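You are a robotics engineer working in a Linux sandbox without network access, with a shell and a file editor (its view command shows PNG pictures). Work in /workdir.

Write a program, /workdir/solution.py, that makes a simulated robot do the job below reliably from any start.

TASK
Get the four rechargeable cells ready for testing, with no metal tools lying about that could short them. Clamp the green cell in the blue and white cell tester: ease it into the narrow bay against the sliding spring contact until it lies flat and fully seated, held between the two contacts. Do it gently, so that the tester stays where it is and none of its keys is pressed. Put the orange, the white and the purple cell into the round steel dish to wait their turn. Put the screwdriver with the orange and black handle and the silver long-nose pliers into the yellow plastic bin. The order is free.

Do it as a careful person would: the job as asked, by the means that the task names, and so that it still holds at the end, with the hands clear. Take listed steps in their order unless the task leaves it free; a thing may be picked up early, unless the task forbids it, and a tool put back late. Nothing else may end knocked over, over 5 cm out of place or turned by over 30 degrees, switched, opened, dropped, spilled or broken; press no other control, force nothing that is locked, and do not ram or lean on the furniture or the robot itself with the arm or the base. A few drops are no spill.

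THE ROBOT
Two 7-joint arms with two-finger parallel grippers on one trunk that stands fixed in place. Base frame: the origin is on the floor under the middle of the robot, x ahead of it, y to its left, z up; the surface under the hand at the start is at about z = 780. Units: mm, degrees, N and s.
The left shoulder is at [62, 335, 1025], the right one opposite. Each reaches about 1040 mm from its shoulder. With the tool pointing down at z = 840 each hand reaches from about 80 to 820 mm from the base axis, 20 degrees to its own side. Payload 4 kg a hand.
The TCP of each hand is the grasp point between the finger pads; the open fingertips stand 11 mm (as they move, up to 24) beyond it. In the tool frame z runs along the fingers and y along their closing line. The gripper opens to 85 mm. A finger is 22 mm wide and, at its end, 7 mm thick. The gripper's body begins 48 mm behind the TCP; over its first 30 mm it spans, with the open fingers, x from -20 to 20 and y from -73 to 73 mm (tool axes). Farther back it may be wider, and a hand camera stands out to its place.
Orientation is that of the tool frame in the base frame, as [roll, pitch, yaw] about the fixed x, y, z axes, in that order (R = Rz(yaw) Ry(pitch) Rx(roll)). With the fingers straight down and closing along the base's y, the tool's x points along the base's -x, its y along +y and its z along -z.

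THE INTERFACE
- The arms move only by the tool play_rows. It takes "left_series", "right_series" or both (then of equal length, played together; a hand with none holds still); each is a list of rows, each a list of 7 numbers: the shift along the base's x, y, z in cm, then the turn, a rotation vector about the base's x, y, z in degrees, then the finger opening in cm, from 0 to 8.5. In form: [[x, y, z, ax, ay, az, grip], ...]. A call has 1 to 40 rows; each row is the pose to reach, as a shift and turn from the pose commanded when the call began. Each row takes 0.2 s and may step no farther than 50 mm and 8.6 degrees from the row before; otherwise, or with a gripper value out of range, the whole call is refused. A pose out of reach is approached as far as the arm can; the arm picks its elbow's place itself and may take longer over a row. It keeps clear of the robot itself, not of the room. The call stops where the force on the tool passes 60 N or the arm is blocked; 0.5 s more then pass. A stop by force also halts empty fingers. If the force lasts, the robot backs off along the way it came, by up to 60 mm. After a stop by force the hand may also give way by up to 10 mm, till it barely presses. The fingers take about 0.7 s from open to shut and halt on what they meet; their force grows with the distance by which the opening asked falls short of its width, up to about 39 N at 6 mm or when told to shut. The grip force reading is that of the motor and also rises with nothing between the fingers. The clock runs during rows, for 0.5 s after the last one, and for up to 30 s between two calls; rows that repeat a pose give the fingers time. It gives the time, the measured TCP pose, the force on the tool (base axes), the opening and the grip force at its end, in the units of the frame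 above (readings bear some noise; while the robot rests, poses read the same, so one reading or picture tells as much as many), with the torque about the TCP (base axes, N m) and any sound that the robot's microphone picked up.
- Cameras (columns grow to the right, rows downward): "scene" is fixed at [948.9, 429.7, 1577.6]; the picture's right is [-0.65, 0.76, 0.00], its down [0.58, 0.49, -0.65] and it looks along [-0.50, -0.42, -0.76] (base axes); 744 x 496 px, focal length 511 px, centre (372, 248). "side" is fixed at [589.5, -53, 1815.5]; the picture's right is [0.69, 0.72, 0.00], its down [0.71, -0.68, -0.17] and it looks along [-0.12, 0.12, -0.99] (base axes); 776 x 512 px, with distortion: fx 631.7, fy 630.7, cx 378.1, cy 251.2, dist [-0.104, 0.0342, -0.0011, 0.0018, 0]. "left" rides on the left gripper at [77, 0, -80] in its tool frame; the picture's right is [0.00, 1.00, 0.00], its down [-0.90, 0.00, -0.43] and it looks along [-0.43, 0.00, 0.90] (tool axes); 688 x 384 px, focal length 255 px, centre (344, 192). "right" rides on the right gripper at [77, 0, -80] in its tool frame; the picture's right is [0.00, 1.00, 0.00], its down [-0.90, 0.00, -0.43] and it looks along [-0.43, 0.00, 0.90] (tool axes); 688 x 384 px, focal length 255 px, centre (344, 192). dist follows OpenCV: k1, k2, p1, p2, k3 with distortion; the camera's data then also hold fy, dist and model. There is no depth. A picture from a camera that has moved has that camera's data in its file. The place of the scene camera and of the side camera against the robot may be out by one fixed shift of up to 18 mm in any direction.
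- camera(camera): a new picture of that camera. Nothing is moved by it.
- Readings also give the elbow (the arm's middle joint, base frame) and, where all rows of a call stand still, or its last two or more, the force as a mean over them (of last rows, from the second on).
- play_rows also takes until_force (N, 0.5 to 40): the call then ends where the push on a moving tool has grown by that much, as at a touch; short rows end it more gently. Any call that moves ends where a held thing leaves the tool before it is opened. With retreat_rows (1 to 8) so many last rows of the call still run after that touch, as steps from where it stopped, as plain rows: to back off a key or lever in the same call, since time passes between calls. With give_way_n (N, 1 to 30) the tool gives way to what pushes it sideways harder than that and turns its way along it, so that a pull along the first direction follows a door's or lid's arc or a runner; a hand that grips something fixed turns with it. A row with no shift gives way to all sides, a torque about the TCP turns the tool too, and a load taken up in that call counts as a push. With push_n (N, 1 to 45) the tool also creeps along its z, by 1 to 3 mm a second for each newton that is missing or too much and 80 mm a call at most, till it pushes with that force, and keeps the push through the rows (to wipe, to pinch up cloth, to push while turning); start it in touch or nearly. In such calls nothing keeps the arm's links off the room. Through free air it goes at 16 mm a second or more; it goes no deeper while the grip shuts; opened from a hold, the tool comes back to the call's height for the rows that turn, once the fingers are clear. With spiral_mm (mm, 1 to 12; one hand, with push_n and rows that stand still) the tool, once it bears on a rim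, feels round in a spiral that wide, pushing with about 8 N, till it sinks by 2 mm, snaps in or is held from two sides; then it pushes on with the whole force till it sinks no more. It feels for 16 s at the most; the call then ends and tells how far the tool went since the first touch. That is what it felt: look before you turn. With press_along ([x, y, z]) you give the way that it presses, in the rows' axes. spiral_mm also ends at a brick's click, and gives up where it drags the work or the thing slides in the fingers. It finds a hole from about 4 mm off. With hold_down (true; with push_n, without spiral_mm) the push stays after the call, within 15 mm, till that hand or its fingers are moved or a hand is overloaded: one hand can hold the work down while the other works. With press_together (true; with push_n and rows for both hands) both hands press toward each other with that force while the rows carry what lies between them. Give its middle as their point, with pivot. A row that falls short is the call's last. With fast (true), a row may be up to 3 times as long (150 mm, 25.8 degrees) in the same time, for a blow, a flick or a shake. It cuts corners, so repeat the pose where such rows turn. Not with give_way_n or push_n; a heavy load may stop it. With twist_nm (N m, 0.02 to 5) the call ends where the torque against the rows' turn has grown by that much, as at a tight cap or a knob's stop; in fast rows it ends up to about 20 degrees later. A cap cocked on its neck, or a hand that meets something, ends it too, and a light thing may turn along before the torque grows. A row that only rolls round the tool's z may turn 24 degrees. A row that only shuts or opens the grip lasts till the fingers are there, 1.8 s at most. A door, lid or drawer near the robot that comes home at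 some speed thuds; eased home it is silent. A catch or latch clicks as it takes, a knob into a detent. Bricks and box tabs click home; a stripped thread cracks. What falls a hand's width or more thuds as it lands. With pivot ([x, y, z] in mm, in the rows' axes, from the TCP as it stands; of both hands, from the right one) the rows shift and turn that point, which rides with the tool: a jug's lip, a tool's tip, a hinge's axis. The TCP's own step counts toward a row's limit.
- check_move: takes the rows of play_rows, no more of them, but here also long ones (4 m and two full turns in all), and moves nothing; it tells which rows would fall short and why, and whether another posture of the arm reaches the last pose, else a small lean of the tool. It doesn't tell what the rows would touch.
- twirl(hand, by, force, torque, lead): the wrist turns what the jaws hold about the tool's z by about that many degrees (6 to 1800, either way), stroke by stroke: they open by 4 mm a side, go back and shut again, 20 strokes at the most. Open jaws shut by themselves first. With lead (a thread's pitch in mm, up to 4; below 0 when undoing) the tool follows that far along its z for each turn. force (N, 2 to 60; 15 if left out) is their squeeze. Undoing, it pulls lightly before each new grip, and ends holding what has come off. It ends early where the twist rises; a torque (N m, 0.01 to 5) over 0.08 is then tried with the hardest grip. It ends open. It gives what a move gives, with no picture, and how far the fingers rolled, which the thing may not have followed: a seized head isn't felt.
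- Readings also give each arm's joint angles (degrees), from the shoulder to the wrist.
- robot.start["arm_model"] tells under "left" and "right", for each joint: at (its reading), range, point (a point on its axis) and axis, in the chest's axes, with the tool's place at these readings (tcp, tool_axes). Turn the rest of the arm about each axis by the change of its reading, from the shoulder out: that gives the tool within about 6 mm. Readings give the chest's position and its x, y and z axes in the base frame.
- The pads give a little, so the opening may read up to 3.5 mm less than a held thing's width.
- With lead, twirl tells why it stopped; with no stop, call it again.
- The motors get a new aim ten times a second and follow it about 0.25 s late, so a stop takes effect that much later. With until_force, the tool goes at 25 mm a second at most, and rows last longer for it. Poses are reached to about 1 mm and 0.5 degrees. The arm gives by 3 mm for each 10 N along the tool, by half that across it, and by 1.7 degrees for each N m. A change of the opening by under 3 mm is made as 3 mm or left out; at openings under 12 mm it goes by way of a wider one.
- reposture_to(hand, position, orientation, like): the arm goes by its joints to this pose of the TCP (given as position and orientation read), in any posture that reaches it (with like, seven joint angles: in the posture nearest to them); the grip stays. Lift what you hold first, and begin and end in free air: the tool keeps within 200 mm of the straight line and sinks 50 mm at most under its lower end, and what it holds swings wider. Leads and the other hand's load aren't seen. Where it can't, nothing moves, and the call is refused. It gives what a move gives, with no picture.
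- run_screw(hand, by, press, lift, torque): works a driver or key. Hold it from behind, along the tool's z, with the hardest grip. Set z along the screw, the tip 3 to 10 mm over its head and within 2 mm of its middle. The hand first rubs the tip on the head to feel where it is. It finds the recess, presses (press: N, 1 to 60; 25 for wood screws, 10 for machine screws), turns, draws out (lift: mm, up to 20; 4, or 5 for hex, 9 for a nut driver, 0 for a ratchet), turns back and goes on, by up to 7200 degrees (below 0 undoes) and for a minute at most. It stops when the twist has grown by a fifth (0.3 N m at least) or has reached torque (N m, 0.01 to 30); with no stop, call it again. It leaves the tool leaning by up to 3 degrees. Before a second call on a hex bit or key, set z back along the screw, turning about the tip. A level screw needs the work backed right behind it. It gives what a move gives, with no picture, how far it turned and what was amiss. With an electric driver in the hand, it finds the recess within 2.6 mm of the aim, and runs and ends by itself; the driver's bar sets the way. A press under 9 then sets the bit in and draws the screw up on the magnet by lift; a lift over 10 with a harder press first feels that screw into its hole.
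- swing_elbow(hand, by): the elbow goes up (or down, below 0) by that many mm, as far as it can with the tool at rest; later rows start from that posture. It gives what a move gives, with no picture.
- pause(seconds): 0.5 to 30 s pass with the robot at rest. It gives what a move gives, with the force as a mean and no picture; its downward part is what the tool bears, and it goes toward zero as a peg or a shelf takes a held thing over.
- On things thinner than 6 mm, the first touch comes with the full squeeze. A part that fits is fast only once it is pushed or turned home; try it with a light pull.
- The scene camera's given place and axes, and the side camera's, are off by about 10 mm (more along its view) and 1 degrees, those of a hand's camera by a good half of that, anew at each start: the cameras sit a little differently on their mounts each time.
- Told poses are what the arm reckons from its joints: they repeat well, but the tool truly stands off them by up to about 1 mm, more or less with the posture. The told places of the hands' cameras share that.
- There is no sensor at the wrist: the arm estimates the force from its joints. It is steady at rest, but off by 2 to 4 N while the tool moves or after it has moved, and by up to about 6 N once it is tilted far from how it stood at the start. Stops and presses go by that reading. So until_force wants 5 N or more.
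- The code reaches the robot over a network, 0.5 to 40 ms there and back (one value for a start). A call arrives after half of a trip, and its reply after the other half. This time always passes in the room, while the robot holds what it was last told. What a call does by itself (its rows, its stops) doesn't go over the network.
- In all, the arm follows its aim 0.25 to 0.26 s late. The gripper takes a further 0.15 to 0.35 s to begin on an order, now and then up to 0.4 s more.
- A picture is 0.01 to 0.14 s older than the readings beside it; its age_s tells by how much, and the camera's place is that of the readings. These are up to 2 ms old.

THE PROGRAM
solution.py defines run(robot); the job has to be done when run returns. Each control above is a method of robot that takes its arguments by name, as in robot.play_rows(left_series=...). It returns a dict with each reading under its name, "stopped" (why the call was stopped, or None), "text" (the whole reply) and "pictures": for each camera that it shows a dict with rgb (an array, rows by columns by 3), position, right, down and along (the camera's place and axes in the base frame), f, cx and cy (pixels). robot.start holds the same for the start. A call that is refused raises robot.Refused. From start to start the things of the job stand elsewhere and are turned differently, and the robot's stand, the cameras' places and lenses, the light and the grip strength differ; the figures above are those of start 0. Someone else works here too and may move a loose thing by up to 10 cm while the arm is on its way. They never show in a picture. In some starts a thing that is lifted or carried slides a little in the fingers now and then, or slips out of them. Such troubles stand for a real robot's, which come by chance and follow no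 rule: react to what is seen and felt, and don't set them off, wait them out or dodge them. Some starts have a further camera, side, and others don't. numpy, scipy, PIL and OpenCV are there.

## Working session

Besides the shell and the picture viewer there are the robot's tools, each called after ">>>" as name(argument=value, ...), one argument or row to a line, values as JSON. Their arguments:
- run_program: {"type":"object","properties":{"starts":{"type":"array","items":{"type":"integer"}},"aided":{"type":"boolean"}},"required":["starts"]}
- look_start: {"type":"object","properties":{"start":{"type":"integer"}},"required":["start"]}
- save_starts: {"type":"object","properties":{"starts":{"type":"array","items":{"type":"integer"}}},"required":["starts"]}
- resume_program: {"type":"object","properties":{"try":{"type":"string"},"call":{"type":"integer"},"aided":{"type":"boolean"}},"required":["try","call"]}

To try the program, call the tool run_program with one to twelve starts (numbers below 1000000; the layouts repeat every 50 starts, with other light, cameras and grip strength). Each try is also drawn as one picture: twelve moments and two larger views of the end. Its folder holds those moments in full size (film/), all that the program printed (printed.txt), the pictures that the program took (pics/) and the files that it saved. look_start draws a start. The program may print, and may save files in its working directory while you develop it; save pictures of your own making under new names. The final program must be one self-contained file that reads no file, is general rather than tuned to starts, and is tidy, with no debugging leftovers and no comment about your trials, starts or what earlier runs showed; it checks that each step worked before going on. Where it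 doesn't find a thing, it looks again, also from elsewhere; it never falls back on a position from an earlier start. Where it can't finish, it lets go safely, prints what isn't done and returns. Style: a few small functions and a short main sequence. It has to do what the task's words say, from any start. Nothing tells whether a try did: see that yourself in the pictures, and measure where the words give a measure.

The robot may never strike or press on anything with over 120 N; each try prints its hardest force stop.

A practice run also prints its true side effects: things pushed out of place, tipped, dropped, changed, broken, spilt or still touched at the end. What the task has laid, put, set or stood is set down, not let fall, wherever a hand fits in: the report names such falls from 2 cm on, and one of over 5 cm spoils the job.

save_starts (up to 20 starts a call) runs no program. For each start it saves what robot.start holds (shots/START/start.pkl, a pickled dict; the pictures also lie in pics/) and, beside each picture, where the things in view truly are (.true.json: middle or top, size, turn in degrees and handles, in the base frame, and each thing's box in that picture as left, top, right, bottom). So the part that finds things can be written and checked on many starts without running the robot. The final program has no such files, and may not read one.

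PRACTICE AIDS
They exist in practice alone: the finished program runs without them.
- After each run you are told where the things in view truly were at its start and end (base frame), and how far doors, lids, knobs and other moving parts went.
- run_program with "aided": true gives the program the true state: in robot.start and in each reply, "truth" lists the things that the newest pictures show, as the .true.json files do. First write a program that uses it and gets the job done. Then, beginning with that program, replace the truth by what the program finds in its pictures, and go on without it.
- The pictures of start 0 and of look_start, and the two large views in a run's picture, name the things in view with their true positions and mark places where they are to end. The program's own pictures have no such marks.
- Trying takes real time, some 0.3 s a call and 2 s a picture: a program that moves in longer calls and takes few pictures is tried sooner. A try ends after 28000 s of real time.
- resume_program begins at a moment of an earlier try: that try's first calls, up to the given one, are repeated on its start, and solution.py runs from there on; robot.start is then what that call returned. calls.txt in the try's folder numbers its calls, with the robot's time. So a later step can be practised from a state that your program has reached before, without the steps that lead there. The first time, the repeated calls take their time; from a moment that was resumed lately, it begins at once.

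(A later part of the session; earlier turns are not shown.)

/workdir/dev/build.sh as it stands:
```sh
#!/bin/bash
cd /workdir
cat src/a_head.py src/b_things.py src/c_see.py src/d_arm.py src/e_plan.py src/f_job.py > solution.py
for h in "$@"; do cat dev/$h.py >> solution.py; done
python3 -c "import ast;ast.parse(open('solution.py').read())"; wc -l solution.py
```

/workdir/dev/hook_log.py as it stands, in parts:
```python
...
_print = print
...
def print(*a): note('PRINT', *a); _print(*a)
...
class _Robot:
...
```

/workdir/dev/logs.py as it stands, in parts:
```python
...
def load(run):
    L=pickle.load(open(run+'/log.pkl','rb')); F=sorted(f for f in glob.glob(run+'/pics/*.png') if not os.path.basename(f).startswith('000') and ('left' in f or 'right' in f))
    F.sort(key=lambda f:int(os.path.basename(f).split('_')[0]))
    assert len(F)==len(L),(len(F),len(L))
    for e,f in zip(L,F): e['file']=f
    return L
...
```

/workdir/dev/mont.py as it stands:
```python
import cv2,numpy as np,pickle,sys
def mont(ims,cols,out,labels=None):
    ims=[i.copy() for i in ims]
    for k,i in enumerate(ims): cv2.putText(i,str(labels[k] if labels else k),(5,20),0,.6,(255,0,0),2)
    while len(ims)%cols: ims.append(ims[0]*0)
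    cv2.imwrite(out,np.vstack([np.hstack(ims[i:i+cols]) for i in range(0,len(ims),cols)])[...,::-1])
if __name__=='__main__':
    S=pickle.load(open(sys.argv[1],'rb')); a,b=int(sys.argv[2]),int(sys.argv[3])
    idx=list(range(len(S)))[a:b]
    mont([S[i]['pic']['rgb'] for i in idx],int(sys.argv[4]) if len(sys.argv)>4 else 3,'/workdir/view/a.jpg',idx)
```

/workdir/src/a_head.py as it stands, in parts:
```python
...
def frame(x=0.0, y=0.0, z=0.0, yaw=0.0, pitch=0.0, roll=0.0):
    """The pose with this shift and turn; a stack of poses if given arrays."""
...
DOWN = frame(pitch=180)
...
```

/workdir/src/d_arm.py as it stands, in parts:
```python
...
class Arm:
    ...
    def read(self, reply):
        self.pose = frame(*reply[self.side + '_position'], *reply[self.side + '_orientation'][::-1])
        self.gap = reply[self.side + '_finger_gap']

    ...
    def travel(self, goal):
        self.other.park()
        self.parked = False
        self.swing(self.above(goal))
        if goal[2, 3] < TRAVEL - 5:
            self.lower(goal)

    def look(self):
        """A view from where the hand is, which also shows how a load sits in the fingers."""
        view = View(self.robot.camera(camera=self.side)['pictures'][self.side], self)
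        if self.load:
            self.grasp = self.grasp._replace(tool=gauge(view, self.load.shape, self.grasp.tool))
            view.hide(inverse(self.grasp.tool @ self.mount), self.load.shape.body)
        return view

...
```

```bash
cd /workdir; cat dev/hook_log.py; echo ------; cat dev/tr.py; echo -----; cat dev/hook_exp2.py; echo -----; cat dev/logs.py; echo ----; cat dev/vis.py; echo; echo ----; cat dev/d1.py; echo ---; cat dev/d2.py; ls runs/017_start20; cat runs/017_start20/printed.txt | head -80
```

```text
# ======== DEV LOGGING
import pickle as _pk, time as _tm, sys as _sys, traceback as _tb
_LOG = []; _TRUTH = {}; _OUT = []; _ARMS = {}; _JOB = [None]; _THINGS = []
_print = print
def note(*a): _OUT.append(' '.join(str(np.round(x, 2 if np.max(np.abs(x)) < 2 else 1)) if isinstance(x, (float, np.floating, np.ndarray)) else str(x) for x in a))
def print(*a): note('PRINT', *a); _print(*a)
def _stack():
    f = _sys._getframe(2); names = []
    while f and len(names) < 4:
        n = f.f_code.co_name
        if n[0] not in '_<': names.append(n)
        f = f.f_back
    return '/'.join(names[::-1])
_init0 = Arm.__init__
def _init(self, *a): _init0(self, *a); _ARMS[self.side] = self
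Arm.__init__ = _init
_read0 = Arm.read
def _read(self, reply):
    _read0(self, reply); self.reply = reply
    if hasattr(self, 'aim'):
        note('  ', reply['time_s'], self.side, _stack(), self.pose[:3, 3], 'gap', self.gap, 'F', np.array(reply[self.side + '_force']), 'j7', reply[self.side + '_joint angles'][6], (reply['stopped'] or '')[:90], 'OOR' if 'out of reach' in reply['text'] else '')
Arm.read = _read
_view0 = View.__init__
def _view(self, pic, arm):
    _view0(self, pic, arm)
    _LOG.append(dict(pic={k: v for k, v in pic.items() if k != 'rgb'}, side=arm.side, tool=arm.pose, gap=arm.gap, truth=dict(_TRUTH), tag=_stack(), mount=arm.mount,
                     load=arm.load and arm.load.name, grasp=arm.grasp and tuple(arm.grasp), job=_JOB[0], known={t.name: t.pose for t in _THINGS}))
    self.index = len(_LOG) - 1; self.truth = dict(_TRUTH); note('LOOK', self.index, _LOG[-1]['tag'])
View.__init__ = _view
class _Robot:
    def __init__(self, robot): self._robot = robot
    def __getattr__(self, name): return getattr(self._robot, name)
    def camera(self, **k):
        r = self._robot.camera(**k); _TRUTH.clear(); _TRUTH.update({t['name']: t for t in r.get('truth') or []}); return r
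_thing0 = Thing.__init__
def _thing(self, *a, **k): _thing0(self, *a, **k); _THINGS.append(self)
Thing.__init__ = _thing
_spot0 = spot
def spot(thing, views, things):
    before = thing.pose; m = _spot0(thing, views, things)
    t = next((t for t in (true_xyzyaw(thing.name, v.truth) for v in views[::-1]) if t), None); e = ''
    if m and t:
        d = inverse(frame(*t)) @ thing.pose; a = 0 if thing.name == 'dish' else (heading(d) + 90) % 180 - 90 if 'cell' in thing.name else heading(d)
        e = f"err {np.round(d[:3, 3], 1)} {a:.1f}" + (' BAD' if np.hypot(*d[:2, 3]) > 6 or abs(a) > 6 else '')
    note('    SPOT', thing.name, f'{m:.2f}', *([thing.pose[:3, 3], float(heading(thing.pose))] if m else []), e, f'JUMP {apart(before, thing.pose):.0f}' if m and before is not None and apart(before, thing.pose) > 6 else '',
         'open' + str([s is thing.shape for s in thing.shapes].index(True)) if thing.shape is not thing.shapes[0] else '')
    return m
_fit0 = fit
def fit(views, shape, model, slack, *a, **k):
    r = _fit0(views, shape, model, slack, *a, **k)
    if len(slack) != 4: note('    FIT', {3: 'gauge', 5: 'seat', 9: 'mount'}[len(slack)], r[0], f'{r[1]:.2f}')
    return r
_pg0 = plan_grasp
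def plan_grasp(arm, thing, things):
    g = _pg0(arm, thing, things); note('    GRASP', arm.side, float(g.merit), g.tool[:3, 3], Rotation.from_matrix((g.tool @ DOWN)[:3, :3]).as_euler('xyz', degrees=True), g.width); return g
_pp0 = plan_placing
def plan_placing(arm, *a):
    p = _pp0(arm, *a); note('    PLACE', arm.side, float(p.merit), p.thing[:3, 3], float(heading(p.thing))); return p
_transfer0 = transfer
def transfer(arms, thing, *a):
    _JOB[0] = thing.name; note('JOB', thing.name); r = _transfer0(arms, thing, *a); _JOB[0] = None; return r
_run0 = run
def run(robot):
    t0 = _tm.time(); c0 = _tm.process_time()
    try: _run0(_Robot(robot))
    except Exception: print(_tb.format_exc())
    note('REAL', _tm.time() - t0, 'CPU', _tm.process_time() - c0)
    _pk.dump(_LOG, open('log.pkl', 'wb')); open('log.txt', 'w').write('\n'.join(_OUT) + '\n')
------
import numpy as np
NAMES={'green cell':'green rechargeable cell','orange cell':'orange rechargeable cell','white cell':'white rechargeable cell','purple cell':'purple rechargeable cell',
 'tester':'cell tester bay','dish':'steel parts dish','bin':'hardware bin','screwdriver':'cross screwdriver','pliers':'long-nose pliers'}
def true_xyzyaw(name,T):
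    t=T.get(NAMES[name])
    if t is None: return None
    c=np.array(t.get('centre',t.get('top')),float); yaw=t['yaw']
    d=lambda a:np.array([np.cos(np.radians(a)),np.sin(np.radians(a)),0])
    z=c[2]-{'screwdriver':15,'pliers':3.5,'dish':21,'bin':62,'tester':18}.get(name,7)
    if name=='screwdriver': c=c-58*d(yaw)
    elif name=='pliers': c=c+28.2*d(yaw+90)+20.3*d(yaw+180); yaw+=102.4
    elif name=='tester': yaw+=89.5
    else: yaw+=90
    return c[0],c[1],z,yaw
-----

# ======== seating experiment
def run(robot):
    robot = _Robot(robot)
    left, right = arms = Arm(robot, 'left'), Arm(robot, 'right')
    left.other, right.other = right, left
    tester = Thing('tester', tester_shape()); cell = Thing('green cell', cell_shape('green'), home=tester); arm = right
    def tr(n): return _TRUTH.get(n)
    def cellpose():
        t = tr('green rechargeable cell'); c = t['centre']; return frame(c[0], c[1], c[2] - 7, t['yaw'] + 90)
    def goto(p, **k):
        if abs((heading(arm.aim @ DOWN) - heading(p @ DOWN) + 180) % 360 - 180) > 100: arm.travel(arm.above(p))
        arm.move(p, **k)
    def near(P, bite):
        ts = [frame(0, 0, 7, y) @ DOWN @ frame(z=bite - fingertip(14)) for y in (0, 180)]
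        return min(ts, key=lambda t: abs((heading(P @ t @ DOWN) - 191 + 180) % 360 - 180))
    try:
        calibrate(right, tester)
        arm.travel(frame(330, -100, 990, 191) @ DOWN); robot.camera(camera='scene')
        T0 = tester.pose; SPOT = T0 @ frame(75, 95, 0); flipped = 0
        for method, off, pol, *rest in TRIALS:
            P = cellpose(); inbay = P[2, 3] > 790; t = near(P, (1.3 if P[2, 3] < 800 else 3) if inbay else 4)
            goto(arm.above(P @ t, 45), grip=28, settle=2); arm.lower(P @ t); arm.set_grip(0); arm.move(arm.above(arm.aim, 45), step=15)
            if arm.gap < 10: _print('lost'); arm.set_grip(30); robot.camera(camera='scene'); continue
            Pn = P @ frame(yaw=0 if t[0, 0] < 0 else 180); now = 0 if abs((heading(P) - heading(arm.aim @ DOWN)) % 360 - 180) < 90 else 1
            t0 = frame(0, 0, 7, 180) @ DOWN @ frame(z=(1.3 if inbay else 4) - fingertip(14))
            S = SPOT @ frame(yaw=0 if now == pol else 90); goto(arm.above(S @ t0, 70)); arm.move(frame(z=1) @ S @ t0, step=15); arm.set_grip(26); arm.move(arm.above(arm.aim, 45), step=15)
            S = SPOT @ frame(yaw=0 if now == pol else -90); t = frame(0, 0, 7, 180) @ DOWN @ frame(z=4 - fingertip(14))
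            arm.travel(arm.above(S @ t)); arm.set_grip(30); arm.move(arm.above(S @ t, 50)); cell.pose = S; spot(cell, [arm.look()], []); S = cell.pose; t = near(S, 4)
            arm.move(arm.above(S @ t, 15)); arm.lower(S @ t); arm.set_grip(0); arm.load, arm.grasp = cell, Grasp(0, t, 14); arm.move(arm.above(arm.aim, 70), step=15)
            def target(along, height, tilt):
                tool = arm.grasp.tool
                return (frame(along, 0, 18 + height, pitch=tilt) @ frame(yaw=0 if tool[0, 0] > 0 else 180) @ frame(z=-7) @ tool)
            way = METHODS[method](off)
            arm.travel(arm.above(tester.pose @ target(*way[0]))); arm.move(arm.above(tester.pose @ target(*way[0]), 40)); v = arm.look(); spot(tester, [v], []); Tb = tester.pose; g = (inverse(t) @ arm.grasp.tool)[0, 3]
            arm.move(tester.pose @ target(way[0][0], 40, way[0][2])); arm.lower(tester.pose @ target(*way[0])); F = []
            for w in way[1:]: arm.move(tester.pose @ target(*w), step=0.8); F.append(round(arm.reply['right_force'][2]))
            arm.release(); arm.move(arm.above(arm.aim, 25), step=10); robot.camera(camera='right'); c1 = tr('green rechargeable cell')
            press(arm, cell); v = arm.look(); spot(tester, [v], []); c = tr('green rechargeable cell'); s = tr('tester spring contact'); d = inverse(Tb) @ tester.pose
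            _print(method, 'off', off, 'pol', pol, 'OK  ' if c['centre'][2] < 806.5 else 'FAIL', 'before', c1['centre'][2], c1['tilt'], 'after', c['centre'][2], c['tilt'], c['yaw'], 'spring', s and s['now'], 'F', F, 'tester', np.round(d[:2, 3], 1), round(float(heading(d)), 1), 'gauge', round(g, 1))
    except Exception: _print(_tb.format_exc())
    open('log.txt', 'w').write('\n'.join(_OUT) + '\n')
METHODS = {'t13': lambda o: [(-2 + min(o, 0), 14, 13), (0.5 + o, 14, 13), (0.75 + o, 11.85, 6.5), (1 + o, 9.7, 0)],
           't7': lambda o: [(-2 + min(o, 0), 17, 7), (0.5 + o, 17, 7), (0.75 + o, 12, 7), (1 + o, 9.7, 0)],
           'flat': lambda o: [(o, 22, 0), (o, 15, 0), (o, 9.7, 0)]}
TRIALS = [(m, o, p) for p in (0, 1) for m, offs in (('t13', (0, -1, 1, -2)), ('flat', (0, -1, 1, -2, 2)), ('t7', (0, -1, 1, -2))) for o in offs]
-----
import pickle,glob,cv2,os
import numpy as np
def load(run):
    L=pickle.load(open(run+'/log.pkl','rb')); F=sorted(f for f in glob.glob(run+'/pics/*.png') if not os.path.basename(f).startswith('000') and ('left' in f or 'right' in f))
    F.sort(key=lambda f:int(os.path.basename(f).split('_')[0]))
    assert len(F)==len(L),(len(F),len(L))
    for e,f in zip(L,F): e['file']=f
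    return L
def rgb(e): return cv2.imread(e['file'])[...,::-1].copy()
if __name__=='__main__':
    import sys; from mont import mont
    L=load(sys.argv[1]); idx=eval(sys.argv[2])
    mont([rgb(L[i]) for i in idx],int(sys.argv[3]) if len(sys.argv)>3 else 3,'/workdir/view/a.jpg',list(idx))
----
import sys,time; sys.path.insert(0,'/workdir/dev')
from logs import *; from tr import *; from mont import mont
exec(''.join(open(f'/workdir/src/{f}.py').read() for f in ('a_head','b_things','c_see')))
from types import SimpleNamespace as NS
Grasp=namedtuple('Grasp','merit tool width')
SH={'tester':tester_shape(),'bin':bin_shape(),'dish':dish_shape(),'screwdriver':screwdriver_shape(),'pliers':pliers_shape(0),**{c+' cell':cell_shape(c) for c in('green','orange','purple','white')}}
M0=frame(77,0,-80,yaw=90,roll=-25.4)
def view(e,arm,hide=True):
    arm.pose,arm.gap=e['tool'],e['gap']; arm.load=NS(shape=SH[e['load']]) if e['load'] else None; arm.grasp=Grasp(*e['grasp'][:3]) if e['grasp'] else None
    im=rgb(e); v=View({**e['pic'],'rgb':im},arm); v.rgb=im
    if arm.load and hide: v.hide(inverse(arm.grasp.tool@arm.mount),arm.load.shape.body)
    return v
def tpose(e,name):
    t=true_xyzyaw(name,e['truth'])
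    return None if t is None else frame(*t)
def arms_of(run):
    M=pickle.load(open('/workdir/dev/mounts.pkl','rb'))[run]
    return {s:NS(mount=M[s],calibrated=True) for s in M}
def err(name,T,P):
    d=inverse(T)@P; a=heading(d)
    if 'cell' in name: a=(a+90)%180-90
    if name=='dish': a=0; d=P-T
    return np.array([d[0,3],d[1,3],a])
def draw(v,shape,pose,span=2,k=3,local=False,box=None):
    im=cv2.resize(v.rgb,None,fx=k,fy=k,interpolation=cv2.INTER_CUBIC); P=pose if local else v.local(pose); pts=[]
    for line in shape.edges:
        t=trace(v,line,P,span)
        if t:
            for a,b,w in zip(v.pixels(carry(P,t.points)),t.pixels,t.weights):
                cv2.circle(im,(a*k).astype(int).tolist(),1,(255,0,0),-1); cv2.circle(im,(b*k).astype(int).tolist(),1,(0,255,0) if w>.6 else (0,0,255),-1); pts.append(a*k)
    if box:
        c=(np.min(pts,0)+np.max(pts,0))/2 if pts else np.array(im.shape[1::-1])/2; h=max(np.ptp(pts,axis=0).max()*.6+20,50) if pts else 500
        im=cv2.resize(cv2.getRectSubPix(im,(int(2*h),int(2*h)),tuple(map(float,c))),(box,box),interpolation=cv2.INTER_AREA)
    return im

def make():
    tester,dish,tub=Thing('tester',tester_shape()),Thing('dish',dish_shape()),Thing('bin',bin_shape())
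    job=[Thing('pliers',*map(pliers_shape,(0,7,14,21,28)),home=tub),Thing('screwdriver',screwdriver_shape(),home=tub)]+[Thing(c+' cell',cell_shape(c),home=tester if c=='green' else dish) for c in ('white','purple','orange','green')]
    return {t.name:t for t in [tub,dish,tester]+job[::-1]}

----
from vis import *
L=load('/workdir/runs/012_start4')
out=[]
for i in (16,17):
    e=L[i]; arm=NS(mount=e['mount'],calibrated=True); v=view(e,arm)
    print(e['truth']['long-nose pliers'] if 'long-nose pliers' in e['truth'] else [k for k in e['truth']])
    T=tpose(e,'pliers'); s=refine(v,SH['pliers'],T); print(s.match,err('pliers',T,s.pose))
    out+=[draw(v,SH['pliers'],T,box=600),draw(v,SH['pliers'],s.pose,box=600)]
mont(out,4,'/workdir/view/a.jpg',['t','e','t','e'])
---
from vis import *
out=[];lab=[]
for run,i,P in (('012_start11',18,None),('012_start11',23,None),('012_start4',20,None),('012_start4',20,frame(610.4,205.1,780,-0.75)),('012_start4',27,None)):
    e=load('/workdir/runs/'+run)[i]; arm=NS(mount=e['mount'],calibrated=True); v=view(e,arm)
    T=P if P is not None else e['known']['pliers']
    ss=[refine(v,pliers_shape(o),T,0.3) for o in (0,7,14)]; s=max(ss,key=lambda s:s.match); print(run,i,[round(s.match,2) for s in ss],apart(s.pose,T))
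    out+=[draw(v,s.shape,s.pose,box=500)]
    rgb0=v.rgb; st=v.maps['steel'][0]; v.rgb=cv2.cvtColor(np.clip((st-np.median(st))*30+100,0,255).astype(np.uint8),cv2.COLOR_GRAY2RGB); out+=[draw(v,s.shape,s.pose,box=500)]
mont(out,4,'/workdir/view/a.jpg',list(range(len(out))))
calls.txt
film
film.png
log.txt
pics
printed.txt
solution.py
t13 off 0 pol 0 OK   before 809.0 5 after 805.0 3 -78.0 spring None F [0, -2, 3] tester [0.9 0.5] 0.1 gauge -1.7
t13 off -1 pol 0 FAIL before 810.0 20 after 810.0 20 -74.0 spring None F [2, 7, 6] tester [ 1.1 -0.3] -0.0 gauge -1.3
t13 off 1 pol 0 OK   before 809.0 14 after 805.0 14 -78.0 spring None F [-1, 0, 3] tester [ 1.7 -0.8] 0.4 gauge -1.0
t13 off -2 pol 0 FAIL before 810.0 21 after 810.0 21 -74.0 spring None F [2, 11, 10] tester [0.3 0.1] 0.0 gauge -1.3
flat off 0 pol 0 FAIL before 808.0 17 after 808.0 18 -80.0 spring None F [0, 7] tester [-0.9 -0.3] 0.1 gauge -1.4
flat off -1 pol 0 FAIL before 808.0 9 after 808.0 11 -79.0 spring None F [11, 8] tester [-1.9 -0.1] 0.4 gauge -1.8
flat off 1 pol 0 FAIL before 808.0 17 after 808.0 20 -81.0 spring None F [1, 8] tester [-0.8  0.2] 0.0 gauge -1.2
flat off -2 pol 0 FAIL before 810.0 20 after 810.0 20 -75.0 spring None F [10, 11] tester [-0.   0.2] -0.0 gauge -1.2
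flat off 2 pol 0 FAIL before 808.0 17 after 808.0 18 -80.0 spring None F [0, 9] tester [ 0.2 -0.1] -0.1 gauge -1.7
t7 off 0 pol 0 OK   before 808.0 15 after 805.0 15 -78.0 spring None F [1, 1, 4] tester [ 0.5 -1.4] 0.6 gauge -1.6
t7 off -1 pol 0 OK   before 810.0 17 after 805.0 16 -78.0 spring None F [0, 8, 5] tester [-0.3 -0.5] 0.1 gauge -1.4
t7 off 1 pol 0 FAIL before 808.0 17 after 808.0 17 -79.0 spring None F [0, 9, 7] tester [ 0.5 -0.1] 0.1 gauge -1.5
t7 off -2 pol 0 FAIL before 810.0 47 after 810.0 47 -64.0 spring None F [1, 10, 10] tester [-0.4  0. ] 0.1 gauge -2.8
t13 off 0 pol 1 OK   before 809.0 44 after 805.0 45 101.0 spring 0.5 F [-1, 1, 0] tester [1.1 0.2] 0.1 gauge 0.1
t13 off -1 pol 1 OK   before 808.0 46 after 805.0 45 101.0 spring 0.5 F [-2, -1, 0] tester [-0.2  0. ] 0.2 gauge -0.4
t13 off 1 pol 1 OK   before 809.0 44 after 805.0 45 101.0 spring 0.5 F [0, -1, 0] tester [ 2.4 -0.2] 0.2 gauge -0.9
t13 off -2 pol 1 OK   before 808.0 46 after 805.0 45 101.0 spring 0.5 F [-2, -2, -1] tester [-1.4 -0.3] 0.2 gauge -0.2
flat off 0 pol 1 OK   before 808.0 46 after 805.0 45 101.0 spring 0.5 F [0, 3] tester [0.1 0.6] 0.1 gauge 0.1
flat off -1 pol 1 OK   before 808.0 45 after 805.0 45 101.0 spring 0.5 F [1, 3] tester [-1.5 -0. ] 0.3 gauge 0.0
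flat off 1 pol 1 FAIL before 813.0 46 after 810.0 46 114.0 spring 0.6 F [8, 10] tester [1.5 0.1] 0.0 gauge -0.4
flat off -2 pol 1 OK   before 809.0 34 after 805.0 33 103.0 spring 0.5 F [0, 8] tester [-1.   0.3] 0.1 gauge -0.3
flat off 2 pol 1 FAIL before 810.0 33 after 810.0 31 111.0 spring -0.0 F [5, 12] tester [0.6 0.1] -0.0 gauge -0.2
t7 off 0 pol 1 OK   before 808.0 45 after 805.0 45 102.0 spring 0.4 F [-1, -1, -1] tester [0.5 1.4] -0.3 gauge 0.2
t7 off -1 pol 1 OK   before 808.0 44 after 805.0 45 102.0 spring 0.5 F [-1, 0, -2] tester [-0.2 -0.6] 0.4 gauge -0.4
t7 off 1 pol 1 OK   before 808.0 44 after 805.0 45 102.0 spring 0.5 F [0, 0, 1] tester [1.6 0.2] -0.1 gauge 0.0
t7 off -2 pol 1 FAIL before 811.0 47 after 811.0 47 115.0 spring None F [-1, 7, 8] tester [ 0.6 -0.4] 0.1 gauge -0.5
```

```bash
cd /workdir; python3 - <<'E'
s=open('dev/hook_exp2.py').read()
i=s.index('METHODS = {')
s=s[:i]+'''METHODS = {'new': lambda o: [(-2 + o, 14, 13), (2 + o, 14, 13), (2.5 + o, 11.85, 6.5), (3 + o, 9.7, 0), (0.5 + o, 9.7, 0)],
           'far': lambda o: [(-2 + o, 14, 13), (3.5 + o, 14, 13), (4 + o, 11.85, 6.5), (4.5 + o, 9.7, 0), (0.5 + o, 9.7, 0)]}
TRIALS = [(m, o, p) for p in (0, 1) for m, offs in (('new', (0, -1, 1, -2, 2, -3)), ('far', (0, -1.5, 1.5, -3))) for o in offs]
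'''
open('dev/hook_exp2.py','w').write(s)
E
dev/build.sh tr hook_log hook_exp2
```

```text
1051 solution.py
```

>>> run_program(
  starts=[20],
  aided=true,
)

```text
start 20: the program ran to its end; ended at 873 s after 619 calls; force stops 0; side effects: none; picture: runs/018_start20/film.png
truly, at the start (base frame, mm): green rechargeable cell middle [260.0, -29.0, 787.0], turned 1.0 degrees; cell tester bay top [414.0, -207.0, 798.0], turned -78.0 degrees; orange rechargeable cell middle [257.0, -149.0, 787.0], turned -91.0 degrees; steel parts dish middle [570.0, 110.0, 801.0], turned -90.0 degrees; white rechargeable cell middle [583.0, -159.0, 787.0], turned -109.0 degrees; purple rechargeable cell middle [423.0, -109.0, 787.0], turned 55.0 degrees; cross screwdriver middle [541.0, -9.0, 795.0], turned -173.0 degrees; hardware bin middle [335.0, 115.0, 842.0], turned -90.0 degrees; long-nose pliers middle [710.0, 40.0, 783.0], turned 0.0 degrees; tester hold button middle [432.0, -225.0, 800.0], slid to -0.0 (shut 0.0, open 2.0); tester zero button middle [420.0, -226.0, 800.0], slid to -0.0 (shut 0.0, open 2.0); tester test button middle [445.0, -223.0, 800.0], slid to -0.0 (shut 0.0, open 2.0); tester off button middle [408.0, -229.0, 800.0], slid to -0.0 (shut 0.0, open 2.0); tester on button middle [459.0, -221.0, 800.0], slid to -0.0 (shut 0.0, open 2.0); blue and white cell tester middle [455.0, -210.0, 795.0], turned -90.0 degrees; shielding bag with spare parts middle [356.0, -230.0, 786.0], turned -90.0 degrees
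truly, at the end (base frame, mm): green rechargeable cell middle [400.0, -204.0, 805.0], turned 101.0 degrees; cell tester bay top [400.0, -205.0, 798.0], turned -79.0 degrees; orange rechargeable cell middle [257.0, -149.0, 787.0], turned -91.0 degrees; steel parts dish middle [570.0, 110.0, 801.0], turned -90.0 degrees; white rechargeable cell middle [583.0, -159.0, 787.0], turned -109.0 degrees; purple rechargeable cell middle [423.0, -109.0, 787.0], turned 55.0 degrees; cross screwdriver middle [541.0, -9.0, 795.0], turned -173.0 degrees; hardware bin middle [333.0, 112.0, 842.0], turned -89.0 degrees; long-nose pliers middle [710.0, 40.0, 783.0], turned 0.0 degrees; tester zero button middle [405.0, -224.0, 800.0], slid to -0.0 (shut 0.0, open 2.0); tester off button middle [393.0, -226.0, 800.0], slid to -0.0 (shut 0.0, open 2.0); tester hold button middle [418.0, -222.0, 800.0], slid to -0.0 (shut 0.0, open 2.0); tester test button middle [431.0, -220.0, 800.0], slid to -0.0 (shut 0.0, open 2.0); tester on button middle [445.0, -218.0, 800.0], slid to -0.0 (shut 0.0, open 2.0); blue and white cell tester middle [441.0, -207.0, 795.0], turned -91.0 degrees; shielding bag with spare parts middle [354.0, -230.0, 786.0], turned -92.0 degrees
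truly, parts that move: tester hold button slides from 0 (shut) to 2 (open) mm: -0 at the start, -0 to -0 on the way, -0 at the end; tester zero button slides from 0 (shut) to 2 (open) mm: -0 at the start, -0 to -0 on the way, -0 at the end; tester test button slides from 0 (shut) to 2 (open) mm: -0 at the start, -0 to -0 on the way, -0 at the end; tester off button slides from 0 (shut) to 2 (open) mm: -0 at the start, -0 to -0 on the way, -0 at the end; tester on button slides from 0 (shut) to 2 (open) mm: -0 at the start, -0 to -0 on the way, -0 at the end; alcohol spray trigger turns from 0 (shut) to 20 (open) degrees: -0 at the start, -0 to -0 on the way, -0 at the end; pliers handle turns from 0 (shut) to 28 (open) degrees: -0 at the start, -0 to -0 on the way, -0 at the end; tester spring contact slides from 0 (shut) to 4 (open) mm: -0 at the start, -0 to 0.5 on the way, -0 at the end
lost
lost
lost
lost
lost
new off -3 pol 0 OK   before 808.0 152 after 805.0 153 -79.0 spring 0.5 F [-1, -1, 0, 0] tester [-2.8 -0. ] -0.2 gauge -0.8
far off 0 pol 0 OK   before 808.0 169 after 805.0 166 -79.0 spring 0.5 F [-1, -1, 1, 0] tester [0.5 0.6] -0.1 gauge 0.1
far off -1.5 pol 0 OK   before 808.0 166 after 805.0 165 -79.0 spring 0.5 F [0, 0, 0, -1] tester [-1.4  0.4] 0.1 gauge -0.5
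far off 1.5 pol 0 OK   before 809.0 166 after 805.0 165 -79.0 spring 0.5 F [-2, -1, 0, 0] tester [2.9 0.5] 0.3 gauge 0.1
far off -3 pol 0 OK   before 809.0 178 after 805.0 178 -79.0 spring 0.5 F [-1, -2, 1, 2] tester [-2.  -0.3] 0.2 gauge -0.1
new off 0 pol 1 FAIL before 808.0 139 after 808.0 137 94.0 spring None F [0, 4, 3, 4] tester [1.8 0.2] -0.2 gauge -1.8
new off -1 pol 1 OK   before 808.0 135 after 805.0 135 100.0 spring None F [0, 0, -1, 2] tester [-1.1 -1.4] 0.7 gauge -1.5
new off 1 pol 1 OK   before 808.0 135 after 805.0 135 100.0 spring None F [-1, -1, 2, 2] tester [1.4 1.6] -0.5 gauge -1.7
new off -2 pol 1 OK   before 809.0 136 after 805.0 135 100.0 spring None F [2, 10, 4, 6] tester [-1.3 -0.3] 0.0 gauge -1.7
new off 2 pol 1 OK   before 809.0 135 after 805.0 135 100.0 spring None F [1, 0, 2, 4] tester [2.9 0.6] -0.0 gauge -0.5
new off -3 pol 1 OK   before 813.0 134 after 805.0 135 100.0 spring None F [2, 8, 10, 9] tester [-0.9  0. ] 0.3 gauge -0.7
far off 0 pol 1 OK   before 809.0 135 after 805.0 135 100.0 spring None F [1, 0, 2, 3] tester [1.8 0.2] -0.0 gauge -1.0
far off -1.5 pol 1 OK   before 808.0 136 after 805.0 136 101.0 spring None F [1, 0, 4, 4] tester [-1.6 -1.4] 0.8 gauge -1.5
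far off 1.5 pol 1 OK   before 809.0 134 after 805.0 135 101.0 spring None F [0, -2, 2, 4] tester [4.1 0.6] -0.2 gauge -1.0
far off -3 pol 1 OK   before 810.0 136 after 805.0 135 101.0 spring None F [2, 7, 1, 3] tester [-1.4  0.5] -0.2 gauge -0.6
```

```bash
cd /workdir; ls runs/016_start14 runs/018_start20; grep -rl "spring contact" runs --include=*.txt --include=*.json | head; ls runs/018_start20/pics | tail -5; ls runs/018_start20/film; tail -30 runs/018_start20/log.txt | cut -c1-200
```

```text
runs/016_start14:
calls.txt
film
film.png
log.pkl
log.txt
pics
printed.txt
solution.py

runs/018_start20:
calls.txt
film
film.png
log.txt
pics
printed.txt
solution.py
runs/007_start8/printed.txt
runs/009_start8/printed.txt
653_right.png
662_right.json
662_right.png
668_right.json
668_right.png
00_0s.png
01_51s.png
02_84s.png
03_109s.png
04_158s.png
05_221s.png
06_275s.png
07_380s.png
08_520s.png
09_641s.png
10_749s.png
11_873s.png
   842.0 right run/set_grip/move [468.9 -98.8 989.1] gap 29.7 F [1.  0.6 1.2] j7 -19.4  
   843.3 right run/move [468.7 -98.8 856.7] gap 29.7 F [-0.4  0.3  0.1] j7 -20.2  
LOOK 48 run/look
    SPOT green cell 0.91 [470.4 -98.6 780. ] 11.6 err [-1.3  0.9  0. ] -0.4  
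   844.1 right run/move [470.4 -98.1 822.3] gap 29.7 F [ 0.5 -0.5  0.7] j7 -20.4  
   845.2 right run/lower/move [470.3 -98.4 806.9] gap 29.7 F [0.9 0.  1.4] j7 -20.5  
   847.1 right run/set_grip/move [470.2 -98.4 806.9] gap 13.5 F [0.9 0.1 1.5] j7 -20.5  
   848.6 right run/move [470.7 -98.5 877.6] gap 13.5 F [ 1.7  0.4 -0.6] j7 -19.9  
   849.7 right travel/swing/rise/move [470.5 -98.8 907. ] gap 13.5 F [ 0.7 -1.  -2.6] j7 -19.8  
   850.8 right travel/swing/rise/move [470.5 -98.  989.5] gap 13.5 F [-0.4  0.5 -1.7] j7 -19.4  
   852.2 right run/travel/swing [ 403.1 -204.6  989.7] gap 13.5 F [ 0.6  1.7 -0.9] j7 -9.6  
   853.4 right run/move [ 403.3 -204.3  871.8] gap 13.5 F [ 0.7  0.1 -0.4] j7 -10.1  
LOOK 49 run/look
    FIT gauge [-0.6  0.5  3.3] 0.89
    SPOT tester 0.98 [ 401.8 -204.6  780. ] 11.2 err [-0.3 -0.5  0. ] 0.7  
   854.4 right run/move [ 400.7 -204.9  856.6] gap 13.5 F [ 1.4  0.  -0.3] j7 -10.5  
   855.9 right run/lower/move [ 401.5 -204.4  832.3] gap 13.5 F [-0.6  1.1  3.9] j7 -10.7  
   857.8 right run/move [ 405.7 -203.6  831.4] gap 13.5 F [-0.9  1.   2.5] j7 -10.6  
   859.1 right run/move [ 404.1 -203.9  832.7] gap 13.5 F [-0.2 -0.4  7. ] j7 -12.1  
   860.4 right run/move [ 402.6 -204.3  829.2] gap 13.5 F [1.4 0.4 1.1] j7 -14.7  
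   862.1 right run/move [ 399.8 -204.5  829. ] gap 13.5 F [4.1 0.7 2.6] j7 -14.9  
   864.1 right run/release/set_grip/move [ 399.7 -204.5  829. ] gap 22.8 F [ 2.7  0.6 -1.6] j7 -14.9  
   865.4 right run/move [ 398.9 -205.4  852.3] gap 22.8 F [ 0.8  0.1 -1.6] j7 -14.0  
   867.3 right run/press/set_grip/move [ 398.5 -205.5  852.5] gap 0.0 F [ 0.6 -0.3 -1. ] j7 -14.0  
   868.0 right run/press/move [ 401.9 -204.5  850.9] gap 0.0 F [-0.4 -0.7 -0.6] j7 -13.2  
   870.1 right run/press/move [ 402.  -203.9  835.5] gap 0.0 F [0.6 0.1 5.6] j7 -13.5  
   871.2 right run/press/move [ 402.2 -204.5  875.9] gap 0.0 F [ 0.9 -0.8 -1.8] j7 -12.5  
   873.4 right run/press/set_grip/move [ 402.  -204.2  875.7] gap 85.2 F [ 0.8 -1.9 -0.8] j7 -12.3  
LOOK 50 run/look
    SPOT tester 0.95 [ 400.3 -204.3  780. ] 11.1 err [0.5 0.6 0. ] 0.6  
```

```bash
cd /workdir/dev; cat > s1.py <<'E'
from vis import *
for run in sorted(glob.glob('/workdir/runs/01[0126]_*')):
    try: L=pickle.load(open(run+'/log.pkl','rb'))
    except Exception as e: continue
    out=[]
    for i,e in enumerate(L):
        if 'check_seat' in e['tag']:
            T=e['truth']; c=T.get('green rechargeable cell'); s=T.get('tester spring contact'); b=T.get('cell tester bay')
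            out.append((i,c and c['centre'],c and round((c['yaw']-b['yaw']+90)%360-90) if b else None,s and s['now']))
    print(run[-12:],out)
E
python3 s1.py
```

```text
s/010_start0 []
/010_start28 []
s/011_start1 []
/011_start10 []
/011_start12 []
/011_start13 []
s/011_start2 []
/011_start21 []
/011_start29 []
s/011_start3 []
s/011_start5 []
s/011_start6 []
s/011_start7 []
s/011_start9 []
/012_start11 [(72, [414.0, -207.0, 805.0], 0, 0.4), (73, [414.0, -207.0, 805.0], 0, 0.4)]
s/012_start4 [(62, [415.0, -206.0, 805.0], 0, 0.5), (63, [415.0, -206.0, 805.0], 0, 0.5)]
s/012_start8 [(55, [464.0, -157.0, 805.0], 0, 0.5), (56, [464.0, -157.0, 805.0], 0, 0.5)]
/016_start11 [(76, [415.0, -206.0, 805.0], 0, 0.4), (77, [415.0, -206.0, 805.0], 0, 0.4)]
/016_start14 [(51, [465.0, -209.0, 805.0], 0, 0.4), (52, [465.0, -209.0, 805.0], 0, 0.4)]
/016_start15 [(55, [465.0, -106.0, 805.0], 0, 0.5), (56, [465.0, -106.0, 805.0], 0, 0.5)]
/016_start16 [(56, [415.0, -156.0, 805.0], 180, 0.5), (57, [415.0, -156.0, 805.0], 180, 0.5)]
/016_start17 [(51, [465.0, -107.0, 805.0], 180, 0.5), (52, [465.0, -107.0, 805.0], 180, 0.5)]
/016_start18 [(51, [415.0, -206.0, 805.0], 180, 0.5), (52, [415.0, -206.0, 805.0], 180, 0.5)]
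/016_start19 [(52, [415.0, -107.0, 805.0], 180, 0.4), (53, [415.0, -107.0, 805.0], 180, 0.4)]
/016_start20 [(54, [415.0, -207.0, 810.0], 2, -0.0), (55, [415.0, -207.0, 810.0], 2, -0.0), (56, [416.0, -207.0, 810.0], 2, -0.0), (57, [416.0, -207.0, 810.0], 2, -0.0), (63, [418.0, -207.0, 810.0], 4, -0.0), (64, [418.0, -207.0, 810.0], 4, -0.0), (65, [418.0, -207.0, 810.0], 4, -0.0), (66, [418.0, -207.0, 810.0], 4, -0.0), (83, [421.0, -206.0, 810.0], 4, -0.0), (84, [421.0, -206.0, 810.0], 4, -0.0), (85, [421.0, -206.0, 810.0], 4, -0.0), (86, [421.0, -206.0, 810.0], 4, -0.0), (121, [423.0, -199.0, 810.0], 5, -0.0), (122, [423.0, -199.0, 810.0], 5, -0.0), (123, [423.0, -199.0, 810.0], 5, -0.0), (124, [423.0, -199.0, 810.0], 5, -0.0)]
```

```bash
cd /workdir/dev; python3 - <<'E'
import cv2,glob,os,numpy as np
from mont import mont
F=sorted(glob.glob('/workdir/runs/018_start20/pics/*right.png'),key=lambda f:int(os.path.basename(f).split('_')[0]))
print(len(F),[os.path.basename(f) for f in F[-12:]])
ims=[]
for f in [F[-1],F[-5],F[-9],F[-41],F[-45],F[-49]]:
    im=cv2.imread(f)[...,::-1]; c=im[130:270,274:414]; ims.append(cv2.resize(c,None,fx=4,fy=4,interpolation=cv2.INTER_CUBIC))
mont(ims,3,'/workdir/view/a.jpg',[1,5,9,41,45,49])
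E
```

```text
67 ['565_right.png', '575_right.png', '584_right.png', '590_right.png', '605_right.png', '614_right.png', '623_right.png', '629_right.png', '644_right.png', '653_right.png', '662_right.png', '668_right.png']
```

View /workdir/view/a.jpg

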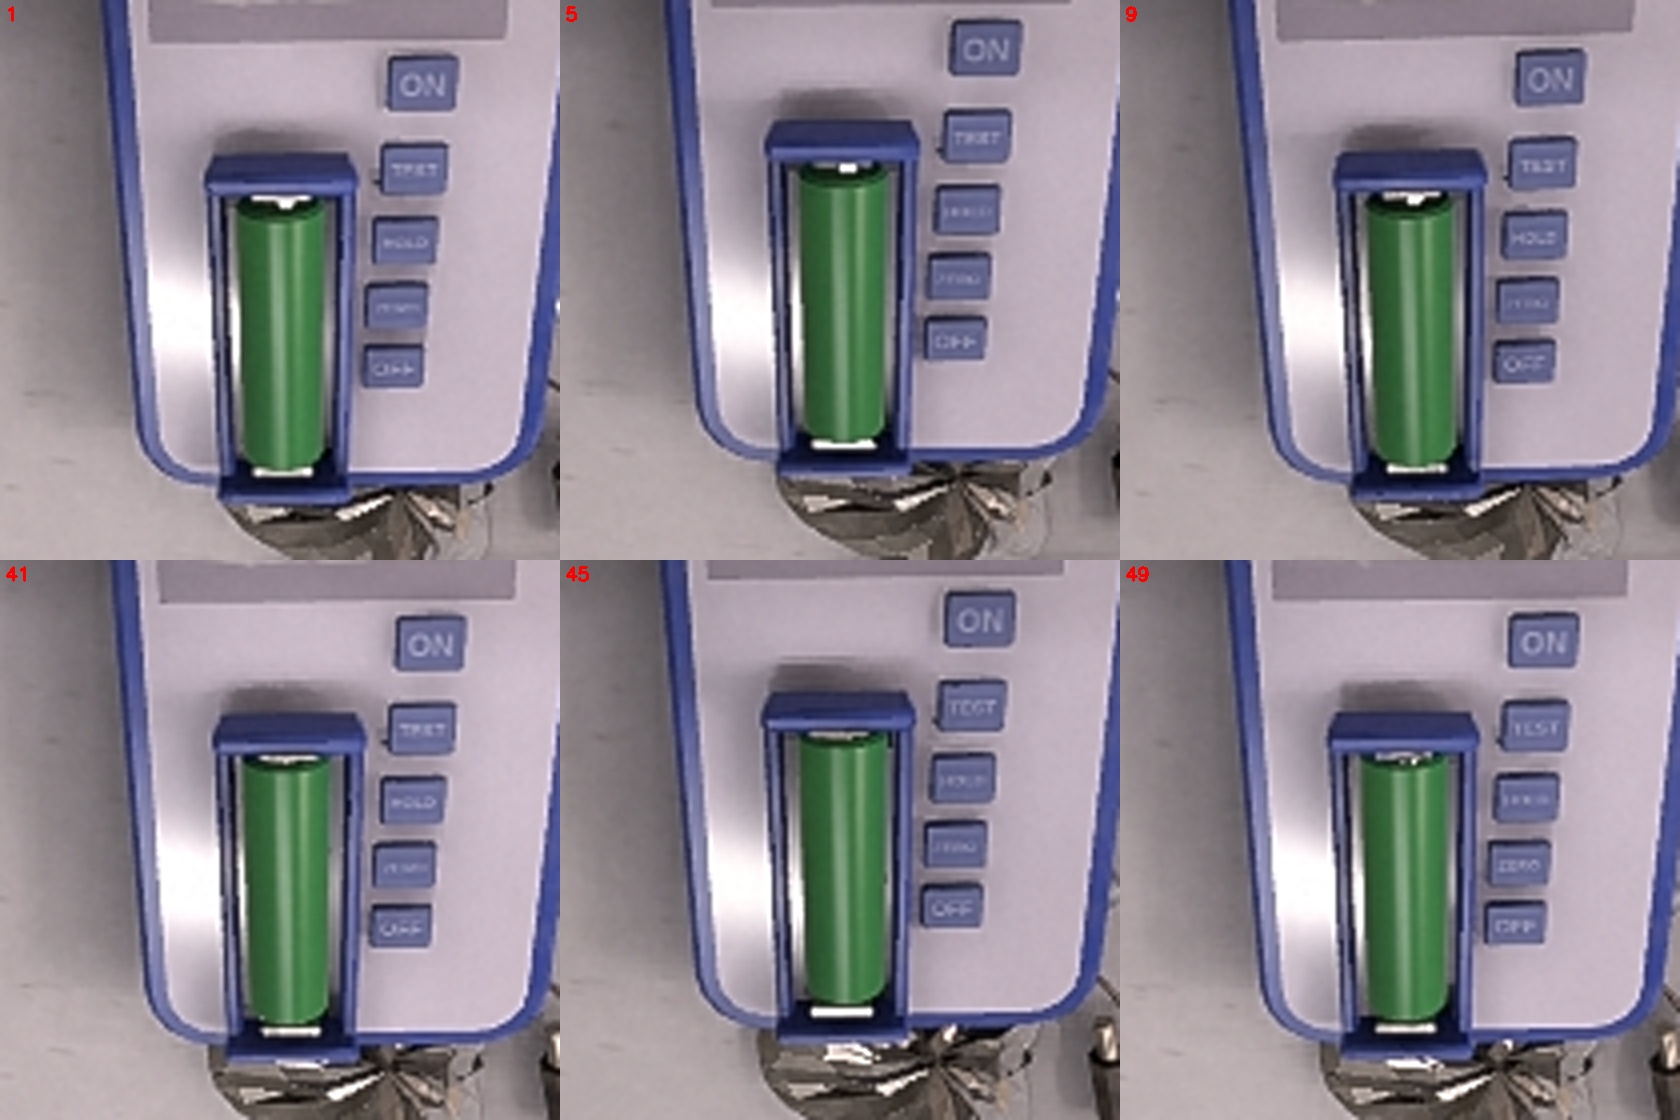

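```bash
cd /workdir; tail -3 runs/018_start20/calls.txt | cut -c1-200; cat > dev/hook_exp3.py <<'E'

def run(robot):
    robot = _Robot(robot)
    left, right = arms = Arm(robot, 'left'), Arm(robot, 'right')
    left.other, right.other = right, left; left.parked = True; arm = right
    T = frame(400.3, -204.3, 780, 11.1)
    for yaw in (90, 270, 0):
        arm.travel(T @ frame(z=75, yaw=yaw, pitch=-10) @ DOWN); arm.look()
        _print(_TRUTH.get('tester spring contact'), _TRUTH.get('green rechargeable cell'))
E
dev/build.sh tr hook_log hook_exp3
```

```text
617 871.2 s play_rows
618 873.4 s play_rows
619 873.4 s camera
1015 solution.py
```

>>> resume_program(
  try="018_start20",
  call=619,
  aided=true,
)

```text
start 20: the program ran to its end; ended at 918 s after 15 calls; force stops 0; side effects: none; picture: runs/019_start20/film.png
truly, at the start (base frame, mm): green rechargeable cell middle [260.0, -29.0, 787.0], turned 1.0 degrees; cell tester bay top [414.0, -207.0, 798.0], turned -78.0 degrees; orange rechargeable cell middle [257.0, -149.0, 787.0], turned -91.0 degrees; steel parts dish middle [570.0, 110.0, 801.0], turned -90.0 degrees; white rechargeable cell middle [583.0, -159.0, 787.0], turned -109.0 degrees; purple rechargeable cell middle [423.0, -109.0, 787.0], turned 55.0 degrees; cross screwdriver middle [541.0, -9.0, 795.0], turned -173.0 degrees; hardware bin middle [335.0, 115.0, 842.0], turned -90.0 degrees; long-nose pliers middle [710.0, 40.0, 783.0], turned 0.0 degrees; tester hold button middle [432.0, -225.0, 800.0], slid to -0.0 (shut 0.0, open 2.0); tester zero button middle [420.0, -226.0, 800.0], slid to -0.0 (shut 0.0, open 2.0); tester test button middle [445.0, -223.0, 800.0], slid to -0.0 (shut 0.0, open 2.0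); tester off button middle [408.0, -229.0, 800.0], slid to -0.0 (shut 0.0, open 2.0); tester on button middle [459.0, -221.0, 800.0], slid to -0.0 (shut 0.0, open 2.0); blue and white cell tester middle [455.0, -210.0, 795.0], turned -90.0 degrees; shielding bag with spare parts middle [356.0, -230.0, 786.0], turned -90.0 degrees
truly, at the end (base frame, mm): green rechargeable cell middle [400.0, -204.0, 805.0], turned 101.0 degrees; cell tester bay top [400.0, -205.0, 798.0], turned -79.0 degrees; orange rechargeable cell middle [257.0, -149.0, 787.0], turned -91.0 degrees; steel parts dish middle [570.0, 110.0, 801.0], turned -90.0 degrees; white rechargeable cell middle [583.0, -159.0, 787.0], turned -109.0 degrees; purple rechargeable cell middle [423.0, -109.0, 787.0], turned 55.0 degrees; cross screwdriver middle [541.0, -9.0, 795.0], turned -173.0 degrees; hardware bin middle [333.0, 112.0, 842.0], turned -89.0 degrees; long-nose pliers middle [710.0, 40.0, 783.0], turned 0.0 degrees; tester spring contact middle [375.0, -209.0, 804.0], slid to 0.4 (shut 0.0, open 4.0); tester zero button middle [405.0, -224.0, 800.0], slid to -0.0 (shut 0.0, open 2.0); tester off button middle [393.0, -226.0, 800.0], slid to -0.0 (shut 0.0, open 2.0); tester hold button middle [418.0, -222.0, 800.0], slid to -0.0 (shut 0.0, open 2.0); tester test button middle [431.0, -220.0, 800.0], slid to -0.0 (shut 0.0, open 2.0); tester on button middle [445.0, -218.0, 800.0], slid to -0.0 (shut 0.0, open 2.0); blue and white cell tester middle [441.0, -207.0, 795.0], turned -91.0 degrees
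truly, parts that move: tester hold button slides from 0 (shut) to 2 (open) mm: -0 at the start, -0 to -0 on the way, -0 at the end; tester zero button slides from 0 (shut) to 2 (open) mm: -0 at the start, -0 to -0 on the way, -0 at the end; tester test button slides from 0 (shut) to 2 (open) mm: -0 at the start, -0 to -0 on the way, -0 at the end; tester off button slides from 0 (shut) to 2 (open) mm: -0 at the start, -0 to -0 on the way, -0 at the end; tester on button slides from 0 (shut) to 2 (open) mm: -0 at the start, -0 to -0 on the way, -0 at the end; alcohol spray trigger turns from 0 (shut) to 20 (open) degrees: -0 at the start, -0 to -0 on the way, -0 at the end; pliers handle turns from 0 (shut) to 28 (open) degrees: -0 at the start, -0 to -0 on the way, -0 at the end; tester spring contact slides from 0 (shut) to 4 (open) mm: 0.4 at the start, 0.4 to 0.4 on the way, 0.4 at the end
{'name': 'tester spring contact', 'centre': [375.0, -209.0, 804.0], 'moves': 'slides', 'axis': [-0.98, -0.19, 0.0], 'now': 0.4, 'shut_open': [0.0, 4.0]} {'name': 'green rechargeable cell', 'centre': [400.0, -204.0, 805.0], 'size': [14.0, 50.0, 14.0], 'yaw': 101.0, 'tilt': 135, 'foot_top_z': [795.0, 815.0]}
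{'name': 'tester spring contact', 'centre': [375.0, -209.0, 804.0], 'moves': 'slides', 'axis': [-0.98, -0.19, 0.0], 'now': 0.4, 'shut_open': [0.0, 4.0]} {'name': 'green rechargeable cell', 'centre': [400.0, -204.0, 805.0], 'size': [14.0, 50.0, 14.0], 'yaw': 101.0, 'tilt': 135, 'foot_top_z': [795.0, 815.0]}
{'name': 'tester spring contact', 'centre': [375.0, -209.0, 804.0], 'moves': 'slides', 'axis': [-0.98, -0.19, 0.0], 'now': 0.4, 'shut_open': [0.0, 4.0]} {'name': 'green rechargeable cell', 'centre': [400.0, -204.0, 805.0], 'size': [14.0, 50.0, 14.0], 'yaw': 101.0, 'tilt': 135, 'foot_top_z': [795.0, 815.0]}
```

```bash
cd /workdir/dev; python3 - <<'E'
import cv2,glob,os,numpy as np
from mont import mont
F=sorted(glob.glob('/workdir/runs/018_start20/pics/*right.png'),key=lambda f:int(os.path.basename(f).split('_')[0]))
ims=[]
idx=[-39,-38,-37,-35,-34,-33]
for i in idx:
    im=cv2.imread(F[i])[...,::-1]; c=im[130:310,254:434]; ims.append(cv2.resize(c,None,fx=3,fy=3,interpolation=cv2.INTER_CUBIC))
mont(ims,3,'/workdir/view/a.jpg',idx)
E
grep -n "FIT gauge" /workdir/runs/018_start20/log.txt | sed -n 6,7p; awk '/FIT gauge/{n++} n==6' /workdir/runs/018_start20/log.txt | head -16
```

```text
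275:    FIT gauge [-1.8  0.4  3.4] 0.90
316:    FIT gauge [-1.5  0.2  2.3] 0.85
    FIT gauge [-1.8  0.4  3.4] 0.90
    SPOT tester 0.97 [ 408.1 -205.6  780. ] 10.9 err [0.2 0.3 0. ] 0.4  
   411.3 right run/move [ 408.8 -205.4  859.2] gap 14.1 F [0.6 0.7 0. ] j7 -10.9  
   412.9 right run/lower/move [ 409.1 -205.8  832.6] gap 14.1 F [ 1.4 -0.7  0.6] j7 -11.1  
   414.6 right run/move [ 413.1 -204.7  832.4] gap 14.1 F [ 0.3 -1.   0. ] j7 -11.0  
   415.9 right run/move [ 411.5 -204.9  833.2] gap 14.1 F [-0.3 -0.5  4.2] j7 -12.5  
   417.2 right run/move [ 409.6 -205.   830. ] gap 14.1 F [ 0.9 -1.2  3.4] j7 -14.9  
   418.5 right run/move [ 408.6 -205.3  829.9] gap 14.1 F [ 1.8 -0.2  3.9] j7 -14.8  
   420.6 right run/release/set_grip/move [ 408.5 -205.6  830. ] gap 22.8 F [ 0.7 -0.3  0.2] j7 -14.9  
   421.9 right run/move [ 406.7 -205.2  853.7] gap 22.8 F [ 0.5 -0.1 -1.6] j7 -14.1  
   423.8 right run/press/set_grip/move [ 406.7 -205.2  853.7] gap 0.0 F [ 0.5 -0.2 -1.4] j7 -14.1  
   424.5 right run/press/move [ 407.8 -205.7  851.4] gap 0.0 F [-0.1  0.4 -0.4] j7 -13.2  
   426.6 right run/press/move [ 408.4 -205.2  840.1] gap 0.0 F [-3.6 -2.  14.6] j7 -13.7  
   427.7 right run/press/move [ 407.5 -205.7  877.3] gap 0.0 F [ 0.6 -0.1 -0.5] j7 -12.6  
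   429.8 right run/press/set_grip/move [ 407.7 -205.5  877. ] gap 84.9 F [0.3 0.  0.2] j7 -12.6  
LOOK 23 run/look
```

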